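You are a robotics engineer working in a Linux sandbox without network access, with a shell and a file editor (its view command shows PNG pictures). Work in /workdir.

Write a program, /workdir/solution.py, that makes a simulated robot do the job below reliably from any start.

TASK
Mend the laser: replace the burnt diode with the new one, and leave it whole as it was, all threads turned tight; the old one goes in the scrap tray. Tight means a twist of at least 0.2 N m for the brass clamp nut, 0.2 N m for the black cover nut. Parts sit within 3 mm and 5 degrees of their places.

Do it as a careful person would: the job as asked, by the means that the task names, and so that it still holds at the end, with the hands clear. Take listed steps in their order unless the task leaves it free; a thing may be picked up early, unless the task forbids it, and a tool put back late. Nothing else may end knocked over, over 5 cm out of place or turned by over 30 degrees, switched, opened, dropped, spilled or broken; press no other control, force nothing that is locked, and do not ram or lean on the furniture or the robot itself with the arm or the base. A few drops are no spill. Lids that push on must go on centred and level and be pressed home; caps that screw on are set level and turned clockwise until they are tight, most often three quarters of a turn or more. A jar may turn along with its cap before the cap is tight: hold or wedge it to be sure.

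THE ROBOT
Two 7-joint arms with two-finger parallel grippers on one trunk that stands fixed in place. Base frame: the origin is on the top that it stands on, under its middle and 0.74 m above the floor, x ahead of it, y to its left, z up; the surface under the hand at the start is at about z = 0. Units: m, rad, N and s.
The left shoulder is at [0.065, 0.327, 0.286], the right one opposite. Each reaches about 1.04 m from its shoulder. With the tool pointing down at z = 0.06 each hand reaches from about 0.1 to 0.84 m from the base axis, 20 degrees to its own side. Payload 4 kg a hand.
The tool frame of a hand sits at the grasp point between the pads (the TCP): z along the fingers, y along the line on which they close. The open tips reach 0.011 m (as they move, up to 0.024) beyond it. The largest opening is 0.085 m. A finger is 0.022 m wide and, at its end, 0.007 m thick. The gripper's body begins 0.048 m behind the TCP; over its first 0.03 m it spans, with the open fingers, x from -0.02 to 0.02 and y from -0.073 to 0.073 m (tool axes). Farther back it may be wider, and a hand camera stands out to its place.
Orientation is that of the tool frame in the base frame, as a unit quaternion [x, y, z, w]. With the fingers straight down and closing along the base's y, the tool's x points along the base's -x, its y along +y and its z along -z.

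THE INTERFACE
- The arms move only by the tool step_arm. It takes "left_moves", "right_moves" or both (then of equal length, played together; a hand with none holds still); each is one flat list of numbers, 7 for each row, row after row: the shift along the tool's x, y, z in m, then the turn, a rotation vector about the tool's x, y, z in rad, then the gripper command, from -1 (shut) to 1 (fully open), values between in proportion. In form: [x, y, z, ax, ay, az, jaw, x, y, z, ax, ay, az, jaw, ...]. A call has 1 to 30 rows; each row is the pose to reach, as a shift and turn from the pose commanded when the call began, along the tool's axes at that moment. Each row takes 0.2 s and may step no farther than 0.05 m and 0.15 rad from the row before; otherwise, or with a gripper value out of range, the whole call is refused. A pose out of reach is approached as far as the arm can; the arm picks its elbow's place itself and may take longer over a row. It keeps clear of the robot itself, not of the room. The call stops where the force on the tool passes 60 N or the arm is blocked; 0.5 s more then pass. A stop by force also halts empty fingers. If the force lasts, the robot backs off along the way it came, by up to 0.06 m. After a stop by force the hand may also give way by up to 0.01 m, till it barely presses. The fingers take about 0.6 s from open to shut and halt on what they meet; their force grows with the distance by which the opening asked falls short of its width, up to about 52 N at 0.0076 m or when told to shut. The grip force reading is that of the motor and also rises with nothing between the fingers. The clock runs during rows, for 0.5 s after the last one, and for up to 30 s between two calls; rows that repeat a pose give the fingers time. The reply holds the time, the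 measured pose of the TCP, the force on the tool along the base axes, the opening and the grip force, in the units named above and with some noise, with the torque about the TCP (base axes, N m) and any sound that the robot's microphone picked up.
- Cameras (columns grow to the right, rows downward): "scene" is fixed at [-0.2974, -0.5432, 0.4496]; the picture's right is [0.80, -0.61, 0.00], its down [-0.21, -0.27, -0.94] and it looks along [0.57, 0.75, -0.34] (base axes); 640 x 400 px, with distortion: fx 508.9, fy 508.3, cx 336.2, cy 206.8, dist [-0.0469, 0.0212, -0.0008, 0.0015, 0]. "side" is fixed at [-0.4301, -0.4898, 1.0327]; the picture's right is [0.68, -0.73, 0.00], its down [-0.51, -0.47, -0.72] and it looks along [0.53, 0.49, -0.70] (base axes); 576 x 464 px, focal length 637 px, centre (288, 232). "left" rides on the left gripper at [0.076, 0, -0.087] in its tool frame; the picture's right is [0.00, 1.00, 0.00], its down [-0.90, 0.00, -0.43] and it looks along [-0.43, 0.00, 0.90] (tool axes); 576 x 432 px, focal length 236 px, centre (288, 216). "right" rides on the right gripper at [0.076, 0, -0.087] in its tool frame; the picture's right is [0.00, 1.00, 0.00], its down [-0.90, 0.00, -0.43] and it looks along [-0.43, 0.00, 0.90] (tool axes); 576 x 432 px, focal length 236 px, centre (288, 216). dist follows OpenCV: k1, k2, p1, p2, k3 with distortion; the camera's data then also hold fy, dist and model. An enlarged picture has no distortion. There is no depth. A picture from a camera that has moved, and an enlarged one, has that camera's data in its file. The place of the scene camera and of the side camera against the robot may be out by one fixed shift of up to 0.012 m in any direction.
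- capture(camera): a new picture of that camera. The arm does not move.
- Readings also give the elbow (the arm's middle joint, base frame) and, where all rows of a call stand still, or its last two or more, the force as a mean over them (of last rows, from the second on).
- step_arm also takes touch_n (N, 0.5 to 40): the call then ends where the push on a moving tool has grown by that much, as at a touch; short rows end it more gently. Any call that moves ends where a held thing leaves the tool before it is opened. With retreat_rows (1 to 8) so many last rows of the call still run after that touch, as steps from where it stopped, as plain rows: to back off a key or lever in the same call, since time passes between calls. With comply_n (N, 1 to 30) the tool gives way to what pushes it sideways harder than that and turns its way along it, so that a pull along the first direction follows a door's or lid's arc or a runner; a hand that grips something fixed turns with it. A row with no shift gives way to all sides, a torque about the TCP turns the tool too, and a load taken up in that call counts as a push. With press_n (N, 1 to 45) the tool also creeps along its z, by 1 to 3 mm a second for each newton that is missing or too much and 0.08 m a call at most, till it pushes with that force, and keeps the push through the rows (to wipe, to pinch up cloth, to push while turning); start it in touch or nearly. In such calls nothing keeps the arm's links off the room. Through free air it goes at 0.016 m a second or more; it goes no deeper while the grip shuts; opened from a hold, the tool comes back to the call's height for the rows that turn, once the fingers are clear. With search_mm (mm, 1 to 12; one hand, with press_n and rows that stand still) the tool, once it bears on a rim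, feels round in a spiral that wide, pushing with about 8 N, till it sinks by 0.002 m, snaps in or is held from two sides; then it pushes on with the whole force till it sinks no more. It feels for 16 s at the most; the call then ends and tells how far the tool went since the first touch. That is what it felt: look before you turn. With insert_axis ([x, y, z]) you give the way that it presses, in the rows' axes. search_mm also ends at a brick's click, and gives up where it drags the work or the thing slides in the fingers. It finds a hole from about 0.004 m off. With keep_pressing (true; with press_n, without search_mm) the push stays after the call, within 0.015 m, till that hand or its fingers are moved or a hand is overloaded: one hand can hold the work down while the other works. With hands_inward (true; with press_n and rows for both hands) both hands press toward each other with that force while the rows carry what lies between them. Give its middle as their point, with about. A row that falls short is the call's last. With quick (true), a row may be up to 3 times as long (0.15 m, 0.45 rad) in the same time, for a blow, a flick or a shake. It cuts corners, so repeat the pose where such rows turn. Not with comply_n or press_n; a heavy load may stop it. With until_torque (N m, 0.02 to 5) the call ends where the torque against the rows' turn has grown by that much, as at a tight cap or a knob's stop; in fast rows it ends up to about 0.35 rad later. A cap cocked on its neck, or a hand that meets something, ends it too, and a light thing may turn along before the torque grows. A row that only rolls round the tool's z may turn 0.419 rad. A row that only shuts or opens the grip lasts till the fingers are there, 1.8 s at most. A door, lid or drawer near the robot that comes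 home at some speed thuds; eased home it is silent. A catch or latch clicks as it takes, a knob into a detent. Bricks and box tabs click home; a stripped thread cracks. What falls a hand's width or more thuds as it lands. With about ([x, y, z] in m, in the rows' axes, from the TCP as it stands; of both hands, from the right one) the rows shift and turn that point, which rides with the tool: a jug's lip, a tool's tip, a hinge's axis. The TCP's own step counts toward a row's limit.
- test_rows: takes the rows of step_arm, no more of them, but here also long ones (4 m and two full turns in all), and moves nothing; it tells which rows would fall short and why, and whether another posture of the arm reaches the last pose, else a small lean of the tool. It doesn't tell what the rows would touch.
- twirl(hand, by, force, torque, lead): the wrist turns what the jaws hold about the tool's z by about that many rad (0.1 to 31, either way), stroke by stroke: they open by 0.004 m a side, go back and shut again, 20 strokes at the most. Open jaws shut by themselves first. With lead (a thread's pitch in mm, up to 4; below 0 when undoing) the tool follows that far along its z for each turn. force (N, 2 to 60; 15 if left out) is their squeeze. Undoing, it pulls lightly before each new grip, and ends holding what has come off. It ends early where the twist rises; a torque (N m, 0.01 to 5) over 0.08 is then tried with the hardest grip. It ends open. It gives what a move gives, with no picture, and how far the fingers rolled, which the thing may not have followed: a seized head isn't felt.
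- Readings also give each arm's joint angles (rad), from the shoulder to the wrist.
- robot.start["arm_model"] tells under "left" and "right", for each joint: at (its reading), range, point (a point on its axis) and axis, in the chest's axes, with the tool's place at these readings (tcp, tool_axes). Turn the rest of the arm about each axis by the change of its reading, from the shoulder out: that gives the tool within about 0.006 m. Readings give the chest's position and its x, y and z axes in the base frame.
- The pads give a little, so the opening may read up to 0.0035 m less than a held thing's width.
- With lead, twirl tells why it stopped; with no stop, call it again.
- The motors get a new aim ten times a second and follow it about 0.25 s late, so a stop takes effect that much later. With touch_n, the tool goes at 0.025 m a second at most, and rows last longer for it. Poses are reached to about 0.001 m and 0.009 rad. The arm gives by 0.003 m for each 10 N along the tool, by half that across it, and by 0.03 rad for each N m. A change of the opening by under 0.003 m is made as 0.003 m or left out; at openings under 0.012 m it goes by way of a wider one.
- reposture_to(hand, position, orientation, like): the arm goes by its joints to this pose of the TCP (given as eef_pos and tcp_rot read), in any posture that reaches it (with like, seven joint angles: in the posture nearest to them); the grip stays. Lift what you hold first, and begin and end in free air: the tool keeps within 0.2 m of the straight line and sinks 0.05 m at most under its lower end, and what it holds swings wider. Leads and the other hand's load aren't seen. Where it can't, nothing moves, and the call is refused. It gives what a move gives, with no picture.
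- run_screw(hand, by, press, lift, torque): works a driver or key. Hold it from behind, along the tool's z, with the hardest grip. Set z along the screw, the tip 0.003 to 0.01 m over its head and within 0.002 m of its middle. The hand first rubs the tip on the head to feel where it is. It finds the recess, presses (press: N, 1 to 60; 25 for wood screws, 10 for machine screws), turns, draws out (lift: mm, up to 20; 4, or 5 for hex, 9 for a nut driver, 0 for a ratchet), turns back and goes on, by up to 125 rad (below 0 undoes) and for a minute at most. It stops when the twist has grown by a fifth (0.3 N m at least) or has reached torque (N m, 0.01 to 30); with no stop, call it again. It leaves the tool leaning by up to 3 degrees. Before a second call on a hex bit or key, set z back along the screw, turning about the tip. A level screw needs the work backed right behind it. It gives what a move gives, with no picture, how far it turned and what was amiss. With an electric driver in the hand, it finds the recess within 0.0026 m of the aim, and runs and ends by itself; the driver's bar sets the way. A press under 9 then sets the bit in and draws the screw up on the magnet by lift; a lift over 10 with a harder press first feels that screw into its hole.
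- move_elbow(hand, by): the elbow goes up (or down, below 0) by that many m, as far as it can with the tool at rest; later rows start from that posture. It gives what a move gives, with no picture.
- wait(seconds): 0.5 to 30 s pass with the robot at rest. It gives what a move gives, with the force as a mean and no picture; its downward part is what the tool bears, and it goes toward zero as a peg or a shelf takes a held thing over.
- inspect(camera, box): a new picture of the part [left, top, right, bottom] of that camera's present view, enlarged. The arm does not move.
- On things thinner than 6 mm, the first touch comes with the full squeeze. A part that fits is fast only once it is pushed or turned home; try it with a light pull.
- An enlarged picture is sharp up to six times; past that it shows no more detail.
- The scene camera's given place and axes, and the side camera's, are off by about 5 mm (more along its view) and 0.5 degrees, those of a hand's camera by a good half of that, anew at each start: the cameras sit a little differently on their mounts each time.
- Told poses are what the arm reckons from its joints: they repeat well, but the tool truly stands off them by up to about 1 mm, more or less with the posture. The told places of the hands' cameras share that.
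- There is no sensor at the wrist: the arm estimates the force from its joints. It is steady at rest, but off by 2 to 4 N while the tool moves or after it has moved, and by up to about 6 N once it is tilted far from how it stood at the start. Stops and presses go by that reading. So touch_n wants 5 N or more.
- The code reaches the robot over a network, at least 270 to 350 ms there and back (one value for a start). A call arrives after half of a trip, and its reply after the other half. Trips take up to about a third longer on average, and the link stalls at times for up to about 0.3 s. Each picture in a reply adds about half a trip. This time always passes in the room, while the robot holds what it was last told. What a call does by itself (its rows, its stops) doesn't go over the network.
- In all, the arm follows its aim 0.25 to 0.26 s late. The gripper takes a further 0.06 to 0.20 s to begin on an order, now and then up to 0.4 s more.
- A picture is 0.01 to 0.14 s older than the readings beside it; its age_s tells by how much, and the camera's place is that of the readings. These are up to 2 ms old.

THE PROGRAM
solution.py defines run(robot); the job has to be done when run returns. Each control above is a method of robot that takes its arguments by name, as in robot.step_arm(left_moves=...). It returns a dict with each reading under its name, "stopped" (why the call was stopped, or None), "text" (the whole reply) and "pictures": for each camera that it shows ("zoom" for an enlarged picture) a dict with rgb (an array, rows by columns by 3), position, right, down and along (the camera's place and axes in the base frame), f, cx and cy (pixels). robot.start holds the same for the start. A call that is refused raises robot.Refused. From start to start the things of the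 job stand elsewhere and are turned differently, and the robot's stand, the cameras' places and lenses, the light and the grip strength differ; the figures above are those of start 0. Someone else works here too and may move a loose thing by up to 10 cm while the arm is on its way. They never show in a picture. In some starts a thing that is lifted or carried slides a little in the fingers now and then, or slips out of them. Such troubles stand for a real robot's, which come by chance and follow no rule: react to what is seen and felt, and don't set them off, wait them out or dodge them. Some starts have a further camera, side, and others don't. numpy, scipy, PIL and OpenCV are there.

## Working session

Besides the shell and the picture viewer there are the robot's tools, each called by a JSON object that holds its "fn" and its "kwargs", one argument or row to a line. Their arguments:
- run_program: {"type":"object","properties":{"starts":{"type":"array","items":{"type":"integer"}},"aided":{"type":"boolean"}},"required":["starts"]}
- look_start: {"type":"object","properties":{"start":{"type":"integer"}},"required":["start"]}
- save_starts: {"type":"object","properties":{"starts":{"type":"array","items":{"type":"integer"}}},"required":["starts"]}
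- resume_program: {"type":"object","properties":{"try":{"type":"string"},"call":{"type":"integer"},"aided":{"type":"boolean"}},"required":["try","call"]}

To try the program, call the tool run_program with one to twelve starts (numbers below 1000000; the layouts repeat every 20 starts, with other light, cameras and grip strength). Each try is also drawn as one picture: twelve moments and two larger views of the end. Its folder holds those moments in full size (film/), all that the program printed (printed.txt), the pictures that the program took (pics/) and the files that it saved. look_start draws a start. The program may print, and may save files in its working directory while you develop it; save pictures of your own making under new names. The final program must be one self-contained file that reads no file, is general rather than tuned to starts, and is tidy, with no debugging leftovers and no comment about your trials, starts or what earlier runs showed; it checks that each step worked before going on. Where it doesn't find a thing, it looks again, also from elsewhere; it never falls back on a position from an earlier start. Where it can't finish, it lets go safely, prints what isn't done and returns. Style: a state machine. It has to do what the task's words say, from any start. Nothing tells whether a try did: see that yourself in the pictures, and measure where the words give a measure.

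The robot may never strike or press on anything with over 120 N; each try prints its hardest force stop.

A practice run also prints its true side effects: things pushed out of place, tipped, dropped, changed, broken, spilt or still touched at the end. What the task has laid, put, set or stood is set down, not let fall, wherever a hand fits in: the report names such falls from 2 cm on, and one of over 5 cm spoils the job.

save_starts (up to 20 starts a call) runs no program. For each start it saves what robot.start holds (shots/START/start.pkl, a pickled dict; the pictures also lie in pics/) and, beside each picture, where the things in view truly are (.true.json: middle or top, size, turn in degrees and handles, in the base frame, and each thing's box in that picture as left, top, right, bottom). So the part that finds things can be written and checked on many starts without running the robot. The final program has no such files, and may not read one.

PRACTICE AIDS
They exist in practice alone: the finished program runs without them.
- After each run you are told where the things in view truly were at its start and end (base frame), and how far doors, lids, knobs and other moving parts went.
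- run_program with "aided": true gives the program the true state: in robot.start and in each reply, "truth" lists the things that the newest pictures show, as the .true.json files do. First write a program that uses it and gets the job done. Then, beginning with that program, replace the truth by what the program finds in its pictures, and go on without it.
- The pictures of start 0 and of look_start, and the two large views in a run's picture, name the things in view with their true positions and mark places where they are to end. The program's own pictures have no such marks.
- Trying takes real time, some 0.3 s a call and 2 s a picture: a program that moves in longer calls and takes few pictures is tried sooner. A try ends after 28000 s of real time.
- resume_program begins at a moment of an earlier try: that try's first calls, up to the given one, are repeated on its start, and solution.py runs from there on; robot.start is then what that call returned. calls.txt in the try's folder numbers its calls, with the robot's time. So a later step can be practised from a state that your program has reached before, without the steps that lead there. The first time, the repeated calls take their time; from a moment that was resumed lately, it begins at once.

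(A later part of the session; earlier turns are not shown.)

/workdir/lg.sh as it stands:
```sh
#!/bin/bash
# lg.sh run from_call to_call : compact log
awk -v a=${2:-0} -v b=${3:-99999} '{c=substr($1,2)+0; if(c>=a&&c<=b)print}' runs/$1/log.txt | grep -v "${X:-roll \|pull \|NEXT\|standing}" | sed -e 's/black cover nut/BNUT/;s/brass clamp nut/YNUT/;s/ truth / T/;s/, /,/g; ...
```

```bash
cd /workdir; f(){ X="roll \|pull \|NEXT\|LIFT\|GRASP\|on purpose\|None \[.*max" C=${4:-215} ./lg.sh 029_start$1 $2 $3; }; f 3 370 440 | head -34; grep -n "lift: the red cover" runs/029_start12/log.txt
```

```text
[370 631] DROP red cover (290.6,-169.2,135.8|y0.1 t0.2) laser [ 0.1314 -0.3405]
[373 634] FIND red cover (290.5,-169.4,252.1|y-89.9 t180.0) w 0.0
[380 636]   locate#[41] red cover (274.3,-129.9,7.6|y-9.7 t7.5) up [-0.13  0.01  0.99] mid [ 281.3 -131.5   62.6] max 1.0 0.2s T[0.282,-0.132,0.064] -100.0 8
[386 647]   locate#[45,46] red cover (274.1,-130.2,7.9|y-9.8 t7.3) up [-0.13  0.01  0.99] mid [ 280.9 -131.7   63. ] max 1.0 0.6s T[0.282,-0.132,0.064] -100.0 8
[386 647]   standing (274.1,-130.2,7.9|y-9.8 t7.3) moved [ 0.0045  0.0048 -0.0033] [0.97,0.97]
[387 647]   grip (286.3,-132.8,124.2|y-99.7 t180.0) lean -0 w 0.014 o 0.0230 mountable True put 0.01 0.8s
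[391 656]   see#47 red cover (274.1,-129.9,8.3|y-9.8 t7.5)  [1.0] T[0.282,-0.132,0.064] -100.0 8
[391 656]   standing (274.4,-130.3,7.9|y-9.8 t7.1) moved [ 0.2816 -0.4286 -0.4294] [0.95,0.95]
[398 668] PARK red cover (286.5,-133.4,163.9|y-99.7 t179.8) w 0.014
[402 674]   held#48 red cover change(-0.4,2.3,0.7|y0.2 t1.4) vs nominal(-0.4,3.2,-0.1|y0.2 t1.7) [1.0] w 0.014
[404 679]     stop row 10 the force on the tool changed by as much as was asked [0.3255,-0.3253,0.1284] w 0.014 [-0.8,-1.9,-4.0] [0.18,-0.09,0.14]
[408 683]   sink 9.2 lateral [0.4537 0.5014] [0.0,-0.1,-0.1]
[408 683]   set_down (325.0,-325.0,0.0|y-90.0 t0.0) False sure False tool (325.7,-324.5,125.8|y-90.3 t178.9) place (274.4,-130.3,7.9|y-9.8 t7.1) q [-0.585,0.305,-0.754,2.32,0.393,0.63,1.1]
[408 683] PRINT park: the red cover cannot be set down here
[409 684] PARK red cover (325.6,-324.6,125.8|y-90.3 t178.9) w 0.014
[413 690]   held#49 red cover change(0.6,3.5,0.1|y-0.1 t2.0) vs nominal(0.2,6.7,0.1|y0.1 t3.7) [1.0] w 0.014
[418 698]   sink 6.0 lateral [-0.0471  0.7944] [1.1,-1.5,0.5]
[418 698]   set_down (420.0,-325.0,0.0|y-90.0 t0.0) False sure False tool (419.8,-324.1,123.4|y-89.7 t177.0) place (274.4,-130.3,7.9|y-9.8 t7.1) q [-0.449,0.489,-0.686,2.046,0.517,0.78,1.012]
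[418 698] PRINT park: the red cover cannot be set down here
[419 699] PARK red cover (419.7,-323.7,123.1|y-89.6 t177.0) w 0.014
[422 706] PRINT park: the way is not free
[423 707] PARK red cover (468.4,-227.9,248.9|y0.2 t176.4) w 0.014
[428 720]   held#50 red cover change(-0.5,6.3,0.5|t3.8) vs nominal(-0.3,13.0,1.0|y0.1 t7.6) [1.0] w 0.014
[436 731]   sink -0.1 lateral [-0.2742  0.173 ] [0.7,-0.4,0.0]
[438 734]   set_down (455.0,-230.0,0.0|y180.0 t0.0) True sure True tool (457.0,-229.7,150.8|y-179.8 t172.4) place (454.7,-229.4,0.3|y-89.7 t0.3) q [-0.117,0.565,-0.506,1.726,0.253,1.051,-0.476]
[438 734] CHECK red cover (457.0,-229.7,150.8|y-179.8 t172.4) w 0.0238
[439 734]   see#51 red cover (454.3,-229.5,-0.1|y-89.6 t0.4)  [0.89] T[0.455,-0.23,0.056] -180.0 0
[439 734] FIND heat shield (457.0,-229.7,150.8|y-179.8 t172.4) w 0.0238
203:[503 1025] PRINT lift: the red cover is not in the fingers
```

```bash
cd /workdir && ls && cat build.sh && wc -l src/* && cat src/a_geom.py src/b_shapes.py src/b_zhand.py
```

```text
__pycache__
build.sh
dev.py
last.sh
lg.sh
mont.py
pics
runs
shots
solution.py
src
start0
v
#!/bin/bash
# build.sh [dev]
cd /workdir; cat src/[a-y]_*.py > solution.py; [ "$1" = dev ] && cat src/z_dev.py >> solution.py; python3 -m py_compile solution.py && wc -l solution.py
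  167 src/a_geom.py
  247 src/b_shapes.py
   51 src/b_zhand.py
  268 src/c_view.py
  162 src/d_arm.py
  217 src/e_bench.py
  654 src/f_job.py
  123 src/z_dev.py
 1889 total
"""Replace the laser's burnt diode.

The right arm does the work, guided by its hand camera. Lengths are in m and
angles in rad; a pose is a 4 x 4 matrix in the base frame unless said otherwise.
"""
import copy
import functools
import itertools
import re
from collections import namedtuple
from enum import Enum

import cv2
import numpy as np
from scipy import fft
from scipy.spatial.transform import Rotation

DEG = np.pi / 180


# ---------------------------------------------------------------- geometry

def pose(shift=(0, 0, 0), turn=(0, 0, 0)):
    """The pose with this origin and this rotation vector."""
    result = np.eye(4)
    result[:3, :3] = cv2.Rodrigues(np.array(turn, float))[0]
    result[:3, 3] = shift
    return result


def level(x, y, z, yaw=0.0):
    return pose((x, y, z), (0, 0, yaw))


def downward(x, y, z, yaw=0.0, lean=0.0):
    """A tool pose with the fingers down. At yaw 0 the camera is on the -x side;
    a lean lifts the camera."""
    return level(x, y, z, yaw) @ pose(turn=(0, np.pi + lean, 0))


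def lean_of(tool):
    return np.arcsin(tool[2, 0])


def upright(tool, most=27 * DEG):
    """A tool pose with its lean cut down to an angle."""
    return tool @ pose(turn=(0, np.clip(lean_of(tool), -most, most) - lean_of(tool), 0))


def inverse(frame):
    result = np.eye(4)
    result[:3, :3] = frame[:3, :3].T
    result[:3, 3] = -frame[:3, :3].T @ frame[:3, 3]
    return result


def carry(frame, points):
    return np.asarray(points, float) @ frame[:3, :3].T + frame[:3, 3]


def shifted(frame, x=0.0, y=0.0, z=0.0):
    return pose((x, y, z)) @ frame


def at_height(frame, z):
    return shifted(frame, z=z - frame[2, 3])


def turn_of(frame):
    return Rotation.from_matrix(frame[:3, :3]).as_rotvec()


def yaw_of(frame):
    """The heading of a frame, taken from its y axis."""
    return np.arctan2(-frame[0, 1], frame[1, 1])


def tilt_of(frame):
    return np.arccos(np.clip(frame[2, 2], -1, 1))


def wrap(angle, period=2 * np.pi):
    return (angle + period / 2) % period - period / 2


def gap(a, b):
    """Distance and angle between two poses."""
    return np.linalg.norm(a[:3, 3] - b[:3, 3]), np.linalg.norm(turn_of(inverse(a) @ b))


def blend(start, end, share, spin=0.0):
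    """The pose that share of the way; `spin` of its turn is made about the vertical."""
    rest = turn_of(inverse(level(0, 0, 0, spin) @ start) @ end)
    result = level(0, 0, 0, spin * share) @ start @ pose(turn=rest * share)
    result[:3, 3] = start[:3, 3] + share * (end[:3, 3] - start[:3, 3])
    return result


def corners(xs, ys, zs):
    return np.array([(x, y, z) for x in xs for y in ys for z in zs], float)


def inside(points):
    return np.vstack([points.mean(axis=0) + share * (points - points.mean(axis=0)) for share in (0.5, 0.7, 0.85)])


def grid(x, y, z, half, cell):
    steps = np.arange(-round(half / cell), round(half / cell) + 1) * cell
    return np.stack(np.broadcast_arrays(x + steps[None], y + steps[:, None], z), axis=-1)


# ------------------------------------------------------------------ shapes
# An edge is an array of rows (point, direction); a block is a set of points
# that span a convex solid.

def line(start, end, step=0.002):
    start, end = np.array(start, float), np.array(end, float)
    length = np.linalg.norm(end - start)
    count = max(2, round(length / step))
    points = start + np.outer((np.arange(count) + 0.5) / count, end - start)
    return np.hstack([points, np.tile((end - start) / length, (count, 1))])


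def rectangle(size_x, size_y, z, x=0.0, corner=0.001, step=0.002):
    a, b = size_x / 2, size_y / 2
    return np.vstack([line((x + s * a, corner - b, z), (x + s * a, b - corner, z), step) for s in (1, -1)]
                     + [line((x - a + corner, s * b, z), (x + a - corner, s * b, z), step) for s in (1, -1)])


def circle(radius, z, x=0.0, y=0.0, count=20, around=0.0, span=np.pi):
    t = around + span * (2 * (np.arange(count) + 0.5) / count - 1)
    return np.column_stack([x + radius * np.cos(t), y + radius * np.sin(t), np.full(count, z),
                            -np.sin(t), np.cos(t), np.zeros(count)])


def moved(frame, edges):
    return np.hstack([carry(frame, edges[:, :3]), edges[:, 3:] @ frame[:3, :3].T])


def box(half_x, half_y, top, x=0.0, y=0.0, foot=0.0):
    return corners((x - half_x, x + half_x), (y - half_y, y + half_y), (foot, top))


def drum(radius, top, x=0.0, y=0.0, foot=0.0):
    return np.vstack([circle(radius, z, x, y, 16)[:, :3] for z in (foot, top)])


def tint(hue, width, least=0.25):
    """A function that rates colours from 0 to 1 by how near they come to that hue (degrees)."""
    def rate(rgb):
        hsv = cv2.cvtColor(rgb / 255, cv2.COLOR_RGB2HSV)
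        near = np.clip((width - np.abs(wrap(hsv[..., 0] - hue, 360))) / 8 + 0.5, 0, 1)
        return near * np.clip((hsv[..., 1] - least) / 0.12 + 0.5, 0, 1) * (hsv[..., 2] > 0.06)
    return rate


red, green, yellow, teal = tint(357, 22), tint(143, 22, 0.3), tint(48, 16, 0.4), tint(187, 24, 0.1)


def warm(rgb):
    """Brass and copper, which glare to white."""
    return np.maximum(tint(35, 28, 0.2)(rgb), rgb[..., 0] > 240)


def black(rgb):
    top, low = rgb.max(axis=-1), rgb.min(axis=-1)
    return ((top < 60) | (top < 190) & (top - low < 0.25 * top)).astype(np.float32)


# ------------------------------------------------------------------- parts

BASE, DECK = 0.014, 0.03        # heights of the laser's two plates
LASER_BLOCKS = (
    [box(0.0715, 0.115, BASE), box(0.043, 0.049, DECK), box(0.012, 0.013, 0.032, -0.025, -0.031),
     box(0.004, 0.006, 0.037, -0.025, -0.031), carry(level(0.017, -0.033, 0, -0.5), box(0.014, 0.006, 0.055)),
     drum(0.003, 0.069, -0.011, 0.016), drum(0.006, 0.05, -0.034, 0.016), drum(0.0025, 0.058, -0.034, 0.016)]
    + [drum(radius, top, 0, y) for y in (-0.068, 0.068) for radius, top in ((0.003, 0.122), (0.006, 0.022))]
    + [box(0.013, 0.003, 0.034, 0.018, y) for y in (0.001, 0.031)]
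    + [box(0.002, 0.003, 0.043, x, y) for x in (0.007, 0.029) for y in (0.001, 0.031)]
    + [box(0.006, 0.0015, 0.042, 0.018, y) for y in (-0.0115, 0.0435)])
HALF_TURN = level(0, 0, 0, np.pi)


class Part:
    """A thing of the job. Its frame has the laser's axes when it is in place."""
    blocks = ()                 # its body
    face = None                 # points that span what has its colour
    outline = None              # its edges
    period = np.pi              # the turn after which it looks the same, 0 if round
    freedom = (1, 1, 1)         # which of its axes a turn can be seen about
    attitudes = ((0, 0, 0),)    # the ways it may lie, as rotation vectors, the likeliest first
    upsets = {2: {0: 0, 180: 7.2}}      # for an axis, by its degrees from the vertical: the work to set it right
    grip = None                 # the tool's usual pose in its frame
    width = opening = 0.0       # of the fingers: on it, and on the way to it
    lift = 0.0                  # how far it must rise to come clear of its seat

    def __init__(self, name, colour, seat=None, spare=0.0):
        self.name, self.colour = name, colour
        self.seat = seat        # its place in the laser's frame
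        self.spare = spare      # room to be left around it on the bench
        self.home = None        # its pose on the laser
        self.place = None       # its pose as last seen
        self.hull = np.vstack(self.blocks)
        low, high = self.hull.min(axis=0), self.hull.max(axis=0)
        self.middle, self.half, self.foot = (low + high) / 2, (high - low) / 2, low[2]
        self.radius = max(self.half[:2])
        self.is_tall = self.half[2] > 0.025

    def edges(self, eye):
        """The edges that show from a point in its frame."""
        return self.outline

    def patch(self, eye):
        """Points that show its colour from a point in its frame."""
        return inside(self.face)

    def usual_grips(self):
        """Pairs of its pose and the tool's in its frame, to take it as it stands level."""
        return [(self.place, self.grip), (self.place, self.grip @ HALF_TURN)]

    def pinches(self):
        """Other ways to hold it: its pose, a frame in it that lies between the pads
        with y from one to the other, and the width there."""
        return []

    def can_mount(self, held):
        """Whether it can be put in its seat as it is held."""
        return held[2, 2] < -0.97

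    def disorder(self, up):
        """How far it is from lying right when let go with `up` as the vertical in its frame."""
        return sum(np.interp(np.arccos(np.clip(up[..., axis], -1, 1)) / DEG, list(work), list(work.values()))
                   for axis, work in self.upsets.items())

    def spins(self):
        """Its poses, as a round thing, that have their y axis about level."""
        first = np.arctan2(self.place[2, 1], self.place[2, 0])
        spins = [self.place @ level(0, 0, 0, first + step * 15 * DEG) for step in range(24)]
        return [spin for spin in spins if abs(spin[2, 1]) < 0.2]

    def turned(self, frame, yaws):
        """The poses with its middle at the origin that lie like `frame`, turned by these yaws."""
        if self.period == 0 and abs(frame[2, 2]) > 0.97:
            yaws = (0,)
        return [level(0, 0, 0, yaw) @ shifted(frame, *-carry(frame, self.middle)) for yaw in yaws]


class Cover(Part):
    blocks = (box(0.058, 0.085, 0.089), box(0.007, 0.026, 0.111))
    outline = np.vstack([rectangle(0.116, 0.17, 0.089, step=0.004)]
                        + [rectangle(0.0222, 0.0702, 0.0894, x=x, step=0.004) for x in (-0.036, 0.036)])
    face = outline[:, :3]
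    grip, width, opening, lift = downward(0, 0, 0.116, -90 * DEG), 0.014, 0.03, 0.011

    def pinches(self):
        return [(self.place, level(0, 0, 0.099, yaw * DEG), self.width) for yaw in (90, -90)]


class Shield(Part):
    blocks = (box(0.049, 0.055, 0.065), drum(0.01, 0.083))
    outline = np.vstack([rectangle(0.0963, 0.1082, 0.065, step=0.003), circle(0.009, 0.083, count=16)])
    face = outline[:-16, :3]
    grip, width, opening, lift = downward(0, 0, 0.0905, -105 * DEG), 0.0196, 0.032, 0.009

    def pinches(self):
        return [(self.place, inverse(self.place) @ spin @ level(0, 0, 0.074), self.width) for spin in self.spins()]


class Tray(Part):
    floor = 0.004
    blocks = ([box(0.055, 0.045, floor)] + [box(0.003, 0.045, 0.025, x=x) for x in (-0.052, 0.052)]
              + [box(0.055, 0.003, 0.025, y=y) for y in (-0.042, 0.042)])
    outline = rectangle(0.11, 0.09, 0.025, corner=0.014, step=0.003)
    face = outline[:, :3]


class Nut(Part):
    """A knurled disc on a boss."""
    drums = ((0.0128, 0.005, 0.015), (0.0065, 0.0, 0.005))
    blocks = [drum(radius, top, foot=foot) for radius, foot, top in drums]
    face = blocks[0]
    period, freedom = 0, (1, 1, 0)
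    attitudes = [(0, tilt * DEG, 0) for tilt in (0, 90, 180, 35, 62, 120, 150)]
    upsets = {2: {0: 0, 25: 1, 58: 1.8, 66: 3.2, 90: 2.5, 106: 3, 112: 5.6, 180: 5}}
    grip, width, opening, lift = downward(0, 0, 0.0285), 0.0256, 0.035, 0.012

    def edges(self, eye):
        towards, aside = np.arctan2(eye[1], eye[0]), np.hypot(eye[0], eye[1])
        slant = aside / np.linalg.norm(eye)
        edges = [circle(0.0033, 0.015 * (eye[2] > 0))] if slant < 0.95 else []
        for radius, foot, top in self.drums:
            for z, inner in ((foot, eye[2] < foot), (top, eye[2] > top)):
                edges.append(circle(radius - 0.0003 * inner, z + 0.0004 * (not inner) * np.sign(foot + top - 2 * z),
                                    count=round(radius * 1600), around=towards, span=1.3))
                if inner:
                    edges.append(circle(radius, z, count=round(radius * 2200), around=towards + np.pi, span=1.55))
            if slant > 0.6:
                for x, y in circle(radius, 0, count=2, around=towards, span=2 * np.arccos(radius / aside))[:, :2]:
                    edges.append(line((x, y, foot + 0.001), (x, y, top - 0.001), 0.0008))
        edges = np.vstack(edges)
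        sight = edges[:, None, :3] + np.arange(0.001, 0.03, 0.001)[:, None] * eye / np.linalg.norm(eye)
        out, z = np.hypot(sight[..., 0], sight[..., 1]), sight[..., 2]
        hidden = [(out < radius - 0.0004) & (foot + 0.0004 < z) & (z < top - 0.0004) for radius, foot, top in self.drums]
        return edges[~np.any(hidden, axis=(0, 2))]

    def usual_grips(self):
        return [(level(*self.place[:3, 3], yaw * DEG), self.grip) for yaw in (-90, -135, -45, 180, -10, 90)]

    def pinches(self):
        pinches = [(spin, level(0, 0, 0.01), self.width) for spin in self.spins()]
        if abs(self.place[2, 2]) < 0.3:
            pinches += [(self.place, pose(self.middle, (way * np.pi / 2, 0, 0)), 0.015) for way in (1, -1)]
        return pinches

    def can_mount(self, held):
        return held[2, 2] < -np.cos(4.5 * DEG) and abs(carry(held, (0, 0, 0.01))[0]) < 0.002


class Bar(Part):
    """The clamp bar, alike on both faces; its origin is under the hole for the stud."""
    pin = -0.0231
    blocks = (box(0.034, 0.0078, 0.009, x=0.003),)
    face = blocks[0]
    period = 2 * np.pi
    attitudes = [(roll * DEG, pitch * DEG, 0) for roll, pitch in (
        (0, 0), (90, 0), (40, 0), (-40, 0), (0, 22), (0, -22), (0, 45), (0, -45))]
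    upsets = {0: {0: 3.6, 90: 0, 180: 3.6}, 1: {0: 2.5, 38: 3, 45: 1.4, 90: 0, 135: 1.4, 142: 3, 180: 2.5}}
    grip, width, opening, lift = downward(-0.01, 0, 0.026), 0.0157, 0.023, 0.021

    def edges(self, eye):
        if eye[2] < 0.0045:
            flip = pose((0, 0, 0.009), (np.pi, 0, 0))
            return moved(flip, self.edges(carry(flip, eye) + (0, 0, 1e-9)))
        side, slant = np.sign(eye[1]) * 0.0075, abs(eye[1] / eye[2])
        rails = [(-side, 0.0087), (side, 0.0087)] + [(side, 0.0003)] * int(slant > 0.45)
        edges = [line((start, y, z), (end, y, z), 0.0012)
                 for start, end in ((0.007, 0.036), (-0.017, -0.007)) for y, z in rails[int(slant > 6):]]
        if slant > 0.45:
            y = side * np.sign(0.037 - eye[0])
            edges += [line((x, y, 0.001), (x, y, 0.008), 0.0008) for x, y in ((0.0372, y), (-0.031, 0))]
        if slant < 2.5:
            z = 0.0088 * (eye[0] < 0.037)
            edges += [circle(0.0079, 0.0083, x=self.pin, count=6, around=way * np.pi / 2, span=0.3) for way in (1, -1)]
            edges += [circle(0.0078, 0.0007 if eye[0] < self.pin else 0.0087, x=self.pin, around=np.pi, span=1.19),
                      line((0.0372, -0.006, z), (0.0372, 0.006, z), 0.0008),
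                      circle(0.0036, 0.0083), circle(0.0031, 0.0083, x=self.pin)]
        return np.vstack(edges)

    def pinches(self):
        roll, width = (0, self.width) if abs(self.place[2, 1]) < abs(self.place[2, 2]) else (np.pi / 2, 0.009)
        pinches = [(pose((x, 0, 0.0045), (roll, 0, 0)), width) for x in (-0.023, -0.01, 0.003, 0.017, 0.03)]
        pinches.append((level(*self.middle, np.pi / 2), 0.068))
        return [(self.place, frame @ turn, width) for frame, width in pinches for turn in (np.eye(4), HALF_TURN)]

    def can_mount(self, held):
        return held[2, 2] < -0.98 and abs(held[1, 1]) > 0.98 and abs(inverse(held)[0, 3] + 0.01) < 0.007


class Diode(Part):
    """Its red end lies at +y."""
    along = pose(turn=(-np.pi / 2, 0, 0))
    blocks = (carry(along, drum(0.0081, 0.025, foot=-0.025)),)
    face = carry(along, drum(0.007, 0.025, foot=0.018))
    period, freedom = 2 * np.pi, (1, 0, 1)
    attitudes = [(pitch * DEG, 0, 0) for pitch in (0, 90, 22, -22, 50, -50, -90)]
    upsets = {1: {0: 2.5, 30: 3, 90: 0, 150: 3, 180: 2.5}}
    grip = downward(0, 0, 0, -90 * DEG, 25 * DEG) @ pose((0.0045, 0, -0.021))
    width, opening, lift = 0.0156, 0.024, 0.012

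    def edges(self, eye):
        eye = carry(inverse(self.along), eye)
        towards, aside = np.arctan2(eye[1], eye[0]), max(np.hypot(eye[0], eye[1]), 0.02)
        edges = [line((x, y, start), (x, y, end), step)
                 for x, y in circle(0.008, 0, count=2, around=towards, span=2 * np.arccos(0.008 / aside))[:, :2]
                 for start, end, step in ((-0.0232, -0.0186, 0.0007), (-0.018, 0.0165, 0.002), (0.019, 0.024, 0.0005))]
        for z, radius, count in ((0.025, 0.0074, 16), (0.0182, 0.0078, 14), (-0.0184, 0.008, 14),
                                 (-0.0234, 0.008, 8), (-0.025, 0.0073, 8)):
            beyond = abs(z) > 0.024 and eye[2] / z > 1
            edges.append(circle(radius, z, count=count, around=towards + np.pi * beyond, span=1.1))
        return moved(self.along, np.vstack(edges))

    def patch(self, eye, ys=(0.0198, 0.0215, 0.0232)):
        x, y, _ = carry(inverse(self.along), eye)
        return carry(self.along, np.vstack([circle(0.0078, z, count=5, around=np.arctan2(y, x), span=0.6) for z in ys])[:, :3])

    def usual_grips(self):
        return [(self.place, self.grip)]

    def pinches(self):
        rolls = np.arange(6) * 30 * DEG if abs(self.place[2, 1]) > 0.95 else (0,)
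        pinches = [(level(0, y, 0, np.pi / 2), self.width) for y in np.arange(-3, 4) * 0.007] + [(np.eye(4), 0.05)]
        return [(self.place @ pose(turn=(0, roll, 0)), frame @ turn, width)
                for roll in rolls for frame, width in pinches for turn in (np.eye(4), HALF_TURN)]

    def can_mount(self, held):
        """The fingers have to go between the prongs of its saddles."""
        tool = inverse(held)
        lean = np.arctan2(tool[1, 2], -tool[2, 2])
        _, y, z = carry(tool, (-0.011, 0, 0.024))
        return (tool[0, 1] > 0.9 and 0.25 < lean < 0.55 and z < -0.002
                and y + z * np.tan(lean) > -0.0098 and y - z / np.tan(lean) < 0.0098)


def make_parts():
    return dict(
        near_nut=Nut("black cover nut", black, (0, -0.068, 0.103)),
        far_nut=Nut("black cover nut", black, (0, 0.068, 0.103)),
        cover=Cover("red cover", red, (0, 0, BASE)),
        shield=Shield("heat shield", warm, (0, 0, BASE)),
        brass_nut=Nut("brass clamp nut", warm, (-0.011, 0.016, 0.059)),
        bar=Bar("clamp bar", green, (-0.011, 0.016, 0.05)),
        burnt=Diode("burnt diode", red, (0.018, 0.016, 0.042)),
        diode=Diode("new diode", red, (0.018, 0.016, 0.042), spare=0.1),
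        tray=Tray("scrap tray", yellow, spare=0.1))


# -------------------------------------------------------------------- hand
# All in the tool frame.

CAMERA = np.array([[0, -0.90283, -0.43, 0.0762],
                   [1, 0, 0, 0],
                   [0, -0.43, 0.90283, -0.0867],
                   [0, 0, 0, 1]])
WRIST = (0, 0, -0.31)
BODY_BLOCKS = [corners((-0.04, 0.04), (-0.042, 0.042), (-0.36, -0.075)),
               corners((-0.055, -0.03), (-0.022, 0.022), (-0.11, -0.066)),
               corners((0.03, 0.1), (-0.022, 0.022), (-0.115, -0.07)),
               corners((0.03, 0.078), (-0.048, 0.048), (-0.16, -0.125))]


def tip_of(opening):
    """How far the fingertips reach at an opening."""
    return np.sqrt(0.0568 ** 2 - (opening / 2 - 0.0053) ** 2) - 0.0322


def finger_blocks(opening):
    """Blocks of eight corners that enclose the fingers and their links."""
    half, tip = opening / 2, tip_of(opening)
    blocks = [corners((-0.03, 0.03), (-0.05, 0.05), (-0.08, -0.05))]
    for s in (1, -1):
        blocks.append(corners((-0.011, 0.0113), (s * (half - 0.0003), s * (half + 0.0077)), (tip - 0.04, tip)))
        blocks.append(np.vstack([
            corners((-0.011, 0.0115), (s * half, s * (half + 0.016)), (tip - 0.02,)),
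            corners((-0.014, 0.015), (s * half, s * (half + 0.02)), (tip - 0.038,))]))
        blocks.append(np.vstack([
            corners((-0.02, 0.02), (s * (half + 0.0005), s * (half + 0.028)), (tip - 0.037,)),
            corners((-0.02, 0.02), (s * 0.008, s * (0.06 + 0.3 * half)), (-0.056,))]))
    return blocks


def skin(block, step):
    """Points about `step` apart on the faces of a block of eight corners."""
    block = block.reshape(2, 2, 2, 3)
    counts = [int(np.linalg.norm(np.diff(block, axis=axis), axis=-1).max() / step) + 2 for axis in range(3)]
    weights = [np.column_stack([np.linspace(1, 0, count), np.linspace(0, 1, count)]) for count in counts]
    outer = np.ones(counts, bool)
    outer[1:-1, 1:-1, 1:-1] = False
    return np.einsum("ai,bj,ck,ijkd->abcd", *weights, block)[outer]


@functools.lru_cache(maxsize=None)
def hand_points(width, opening):
    """Points on the hand as it closes from an opening to a width."""
    blocks = finger_blocks(opening) + finger_blocks(width + 0.001)[1::3] + BODY_BLOCKS
    return np.vstack([skin(block, np.clip((tip_of(opening) - block[:, 2].max()) / 6, 0.003, 0.016)) for block in blocks])
```

```bash
cd /workdir && cat src/c_view.py
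```

```text
# ------------------------------------------------------------------ vision

FOCAL, PICTURE = 236.3, np.array([576, 432])


class View:
    """A picture of the hand camera, with the poses of the camera and the tool."""

    def __init__(self, picture, opening, mount):
        self.rgb = np.asarray(picture["rgb"], np.float32)
        self.focal = picture["f"]
        self.centre = np.array([picture["cx"], picture["cy"]]) - 0.5
        self.told = np.eye(4)
        self.told[:3] = np.column_stack([picture[key] for key in ("right", "down", "along", "position")])
        self.tool, self.opening = self.told @ inverse(CAMERA), opening
        self.blurred = {}
        self.remount(mount)

    def remount(self, mount):
        """Apply the measured error of the camera's mounting."""
        self.camera = self.told @ mount
        self.eye = self.camera[:3, 3]
        self.clear = np.zeros(self.rgb.shape[:2], np.uint8)
        self.clear[3:-3, 3:-3] = 1
        for block in finger_blocks(self.opening):
            self.hide(carry(self.tool, block))

    def hide(self, points):
        """Leave out the part of the picture that these points span."""
        pixels = np.clip(self.project(points), -20000, 20000)
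        cv2.fillConvexPoly(self.clear, cv2.convexHull(np.round(pixels).astype(np.int32)), 0)

    def project(self, points, camera=None):
        camera = self.camera if camera is None else camera
        local = (points - camera[:3, 3]) @ camera[:3, :3]
        return self.focal * local[..., :2] / np.maximum(local[..., 2:], 0.004) + self.centre

    def scale(self, point):
        """Pixels per metre at that point."""
        return self.focal / max((point - self.eye) @ self.camera[:3, 2], 0.02)

    def sample(self, pixels, blur=0.0):
        blur = round(blur * 2) / 2
        if blur not in self.blurred:
            self.blurred[blur] = cv2.GaussianBlur(self.rgb, (0, 0), blur) if blur else self.rgb
        return cv2.remap(self.blurred[blur], pixels.astype(np.float32), None, cv2.INTER_LINEAR,
                         borderMode=cv2.BORDER_REPLICATE)

    def sees(self, pixels):
        return cv2.remap(self.clear, pixels.astype(np.float32), None, cv2.INTER_NEAREST) > 0

    def plan(self, points, cell):
        """The colours at a grid of points that are `cell` apart, and which are in sight."""
        pixels = self.project(points)
        middle = points[points.shape[0] // 2, points.shape[1] // 2]
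        return self.sample(pixels, min(0.4 * cell * self.scale(middle), 6)), self.sees(pixels)

    def match(self, edges, reach):
        """Find the picture's edge next to each model point, within `reach` of it.

        Gives the points that are in sight, the edges' normals, the pixels found,
        their weights and the reach in pixels."""
        pixels = self.project(edges[:, :3])
        along = self.project(edges[:, :3] + 1e-4 * edges[:, 3:]) - pixels
        along /= np.linalg.norm(along, axis=1, keepdims=True) + 1e-12
        normal = along[:, ::-1] * (1, -1)
        span = max(reach * self.scale(edges[:, :3].mean(axis=0)), 1.5)
        step = max(span / 8, 0.5)
        offsets = np.arange(-round(span / step) - 2, round(span / step) + 3) * step
        rays = pixels[:, None] + normal[:, None] * offsets[:, None]
        seen = self.sees(rays[:, [2, len(offsets) // 2, -3]]).all(axis=1)
        blur = max(step, 0.9)
        profile = sum(self.sample(rays + s * blur * along[:, None], blur) for s in (-1.5, 0, 1.5)) / 3
        gain = 8 / np.sqrt(profile.mean(axis=1, keepdims=True) + 8) * blur / step
        slope = np.linalg.norm((profile[:, 2:] - profile[:, :-2]) * gain, axis=2)
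        left, peak, right = slope[:, :-2], slope[:, 1:-1], slope[:, 2:]
        merit = (peak >= left) * (peak > right) * peak / (peak + 25) * np.exp(-(offsets[2:-2] / span) ** 2)
        rows, best = np.arange(len(edges)), merit.argmax(axis=1)
        left, peak, right = left[rows, best], peak[rows, best], right[rows, best]
        fine = np.clip((right - left) / np.maximum(4 * peak - 2 * left - 2 * right, 1e-6), -0.5, 0.5)
        found = pixels + normal * (offsets[2:-2][best] + fine * step)[:, None]
        weight = np.clip((peak - 3) / 8, 0, 1) * (merit[rows, best] > 0)
        return edges[seen, :3], normal[seen], found[seen], weight[seen], span


def align(shape, views, start, slack, reaches=(0.003, 0.0018, 0.001, 0.0006), mount_slack=None):
    """Fit a shape's edges to the views.

    `shape(eye)` gives the edges seen from a point in the part's frame, and `slack`
    how far each of the six coordinates of `start` may be off, in that frame. With
    `mount_slack`, an error of the camera's mounting is fitted along with them.
    Gives the pose, the share of its edges that were met, and the mounting error."""
    slack = np.array(list(slack) + list(mount_slack or [0] * 6), float)
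    free = np.flatnonzero(slack)
    state = np.zeros(12)

    def poses(values):
        return start @ pose(values[:3], values[3:6]), pose(values[6:9], values[9:])

    def misses(values):
        part, error = poses(values)
        return np.concatenate([((view.project(carry(part, points), view.camera @ error) - found) * normal).sum(axis=1) / span
                               for view, (points, normal, found, _, span) in zip(views, matches)])

    for reach in np.repeat(reaches, 2):
        part, error = poses(state)
        matches, total = [], 0
        for view in views:
            seen_as = view.camera @ inverse(view.camera @ error) @ part
            edges = shape(carry(inverse(seen_as), view.eye))
            points, *rest = view.match(moved(seen_as, edges), reach)
            matches.append((carry(inverse(seen_as), points), *rest))
            total += len(edges)
        weight = np.concatenate([match[3] for match in matches])
        if len(weight) < 0.25 * total:
            return start, 0.0, np.eye(4)
        miss = misses(state)
        change = np.column_stack([(misses(state + 1e-5 * np.eye(12)[i]) - miss) / 1e-5 * slack[i] for i in free])
        offset, step = state[free] / slack[free], np.zeros(len(free))
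        for spread in (1.0, 0.5, 0.3, 0.3):
            trust = 4 * weight / (1 + ((miss + change @ step) / spread) ** 2) ** 2
            step = -np.linalg.solve(change.T @ (change * trust[:, None]) + np.eye(len(free)),
                                    change.T @ (trust * miss) + offset)
        state[free] += step * slack[free]
    part, error = poses(state)
    return part, float(np.mean(weight * (np.abs(misses(state)) < 0.6))), error


def search(part, view, around, radius, turns, cell, count=1, allowed=None):
    """The likeliest poses of a part, with their scores, by the directions of its edges and
    the colour of its face. Each is one of the `turns`, set level with a point and within
    `radius` of it, on a cell that is allowed."""
    eye = view.eye - around
    models = [moved(turn, part.edges(carry(inverse(turn), eye))) for turn in turns]
    height = np.median(np.vstack(models)[:, 2])
    middle = round((np.linalg.norm(part.half) + 0.005) / cell)
    points = grid(*around[:2], around[2] + height, radius + (middle + 1) * cell, cell)
    rgb, seen = view.plan(points, cell)
    dx, dy = (cv2.Sobel(np.sqrt(rgb + 8), cv2.CV_32F, *order) for order in ((1, 0), (0, 1)))
    field = np.dstack([(dx * dx - dy * dy).sum(axis=2), 2 * (dx * dy).sum(axis=2)])
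    field *= (seen / (np.linalg.norm(field, axis=2) + 12))[..., None]
    layers = np.dstack([cv2.GaussianBlur(field, (0, 0), 0.8), part.colour(rgb) * seen, teal(rgb) * seen])
    size = (fft.next_fast_len(len(points), True),) * 2
    spectra = fft.rfft2(layers.transpose(2, 0, 1).astype(np.float32), size)
    points = points[middle:-middle, middle:-middle]

    def flat(model):
        """Where points show on the plan, in cells from the middle of the stencil."""
        return (eye + (model - eye) * ((height - eye[2]) / (model[:, 2:] - eye[2])))[:, :2] / cell

    def cells(model):
        return np.clip(np.round(flat(model)).astype(np.int32) + middle, 0, 2 * middle)

    def spot(model):
        """Weighs what lies within an outline against a band around it."""
        inner = cv2.fillConvexPoly(np.zeros((2 * middle + 1,) * 2, np.uint8), cv2.convexHull(cells(model)), 1)
        band = cv2.dilate(inner, np.ones((2 * round(0.004 / cell) + 1,) * 2, np.uint8)) - inner
        return inner / inner.sum() - band / max(band.sum(), 1)

    scores = []
    for turn, edges in zip(turns, models):
        x, y = (flat(edges[:, :3] + 1e-4 * edges[:, 3:]) - flat(edges[:, :3])).T
        angle = 2 * np.arctan2(y, x)
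        stencil = np.zeros((4, 2 * middle + 1, 2 * middle + 1), np.float32)
        for layer, wave in enumerate((np.cos, np.sin)):
            np.add.at(stencil[layer], tuple(cells(edges[:, :3]).T[::-1]), -wave(angle) / len(edges))
        stencil[2] = 0.45 * spot(carry(turn, part.face))
        stencil[3] = -0.4 * spot(edges[:, :3])
        scores.append(fft.irfft2((spectra * fft.rfft2(stencil, size).conj()).sum(axis=0), size)[:len(points), :len(points)])
    best, which = np.max(scores, axis=0), np.argmax(scores, axis=0)
    if allowed is not None:
        best[~value_at(allowed, points)] = -1
    poses = []
    for _ in range(count):
        row, column = np.unravel_index(best.argmax(), best.shape)
        poses.append((float(best[row, column]), shifted(turns[which[row, column]], *points[row, column, :2], around[2])))
        cv2.circle(best, (int(column), int(row)), round(0.02 / cell), -1, -1)
    return poses


def headings(part, cell, span=np.pi):
    """The yaws to try for a part, in a search with that size of cell."""
    step = min(2.5 * cell / part.radius, 0.4 if part.period == 0 else 0.2)
    span = min(span, part.period / 2 or np.pi)
    return np.linspace(-span, span, 2 * int(np.ceil(span / step)) + 1)


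def colours_at(part, view, frame, *options):
    """The colours of a part's patch, as far as it is in sight."""
    pixels = view.project(carry(frame, part.patch(carry(inverse(frame), view.eye), *options)))[None]
    return view.sample(pixels, 1.0)[view.sees(pixels)][None]


def shows_colour(part, view, frame, colour):
    """Whether a picture has that colour where a part would be at that pose."""
    colours = colours_at(part, view, frame)
    return colours.size > 0 and colour(colours).mean() > 0.35


def is_burnt(diode, view, frame):
    """Whether the diode at that pose is brown all over. The new one mirrors what is around it."""
    body = colours_at(diode, view, frame, np.linspace(-0.016, 0.014, 8))[0] + 1
    return bool(np.percentile(body[:, 2] / body[:, 0], 75) < 0.89) if body.size else None


def slack_of(part, shift, rise, tilt, yaw):
    return (shift, shift, rise, *np.multiply((tilt, tilt, yaw), part.freedom))


def recognise(part, view, guess, radius, span):
    """The pose of a part that lies much like a guess, within `radius` and `span` of it, or None."""
    cell = max(part.radius / 36, radius / 60, 0.0005)
    turns = part.turned(guess, headings(part, cell, span))
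    starts = search(part, view, carry(guess, part.middle), radius, turns, cell, 2)
    fits = []
    for slack in (slack_of(part, 0.004, 0.002, 0.01, 0.1), slack_of(part, 0.004, 0.01, 0.15, 0.1)):
        for _, start in starts:
            frame, share, _ = align(part.edges, [view], start, slack)
            if share > 0.62 and shows_colour(part, view, frame, part.colour):
                fits.append((share, frame))
                if share > 0.76:
                    return frame
    return max(fits, key=lambda fit: fit[0])[1] if fits else None


def locate(part, views, around, radius, floor=-1.0):
    """The pose of a part that may lie any way, with its middle within `radius`
    of a point and none of it under a height, or None."""
    cell = max(part.radius / 36, 0.0006)
    slack = slack_of(part, 0.006, 0.006, 0.25, 0.25)
    found, most = None, 0.0
    for attitude, view in itertools.product(part.attitudes, views):
        turns = part.turned(pose(turn=attitude), headings(part, cell))
        (_, start), = search(part, view, around, radius, turns, cell)
        frame, share, _ = align(part.edges, [view], start, slack)
        if share > 0.45 and len(views) > 1:
            frame, share, _ = align(part.edges, views, frame, slack, (0.004, 0.0025, 0.0015, 0.001, 0.0006))
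        evidence = (share - 0.4) * np.sqrt(sum(len(part.edges(carry(inverse(frame), other.eye))) for other in views))
        if (share > 0.55 and evidence > most and shows_colour(part, view, frame, part.colour)
                and carry(frame, part.hull)[:, 2].min() > floor - 0.003):
            found, most = frame, evidence
    return found


def pose_in_hand(part, view, held):
    """The pose of a held part in the tool frame, or None. Between the pads it can slide
    and pitch; the further a pose is from `held`, the better it has to fit the picture."""
    pivot = level(*carry(view.tool, (0, 0, 0.019)), yaw_of(view.tool))
    within = inverse(pivot) @ view.tool @ held

    def shape(eye):
        return moved(within, part.edges(carry(inverse(within), eye)))

    firm = (0.0001 + 0.0005 * part.is_tall, 0.0005, 0.004, 0.006, 0.02, 0.02)
    loose = (0.001, 0.0005, 0.005, 0.01, 0.1, 0.04)
    slides = (0, -0.005, 0.005)
    trials = [(0.02 * (z != 0), pose((0, 0, z)), firm) for z in slides]
    trials += [(0.1, pose((x, 0, z), (0, pitch, 0)), loose)
               for x in (0, 0.004, -0.004) for pitch in (0, 0.12, -0.12, 0.27, -0.27) for z in slides]
    found, best = None, 0.4
    for doubt, change, slack in trials:
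        frame, share, _ = align(shape, [view], pivot @ change, slack)
        if share - doubt > best:
            found, best = inverse(view.tool) @ frame @ within, share - doubt
        if best > 0.78:
            break
    return found
```

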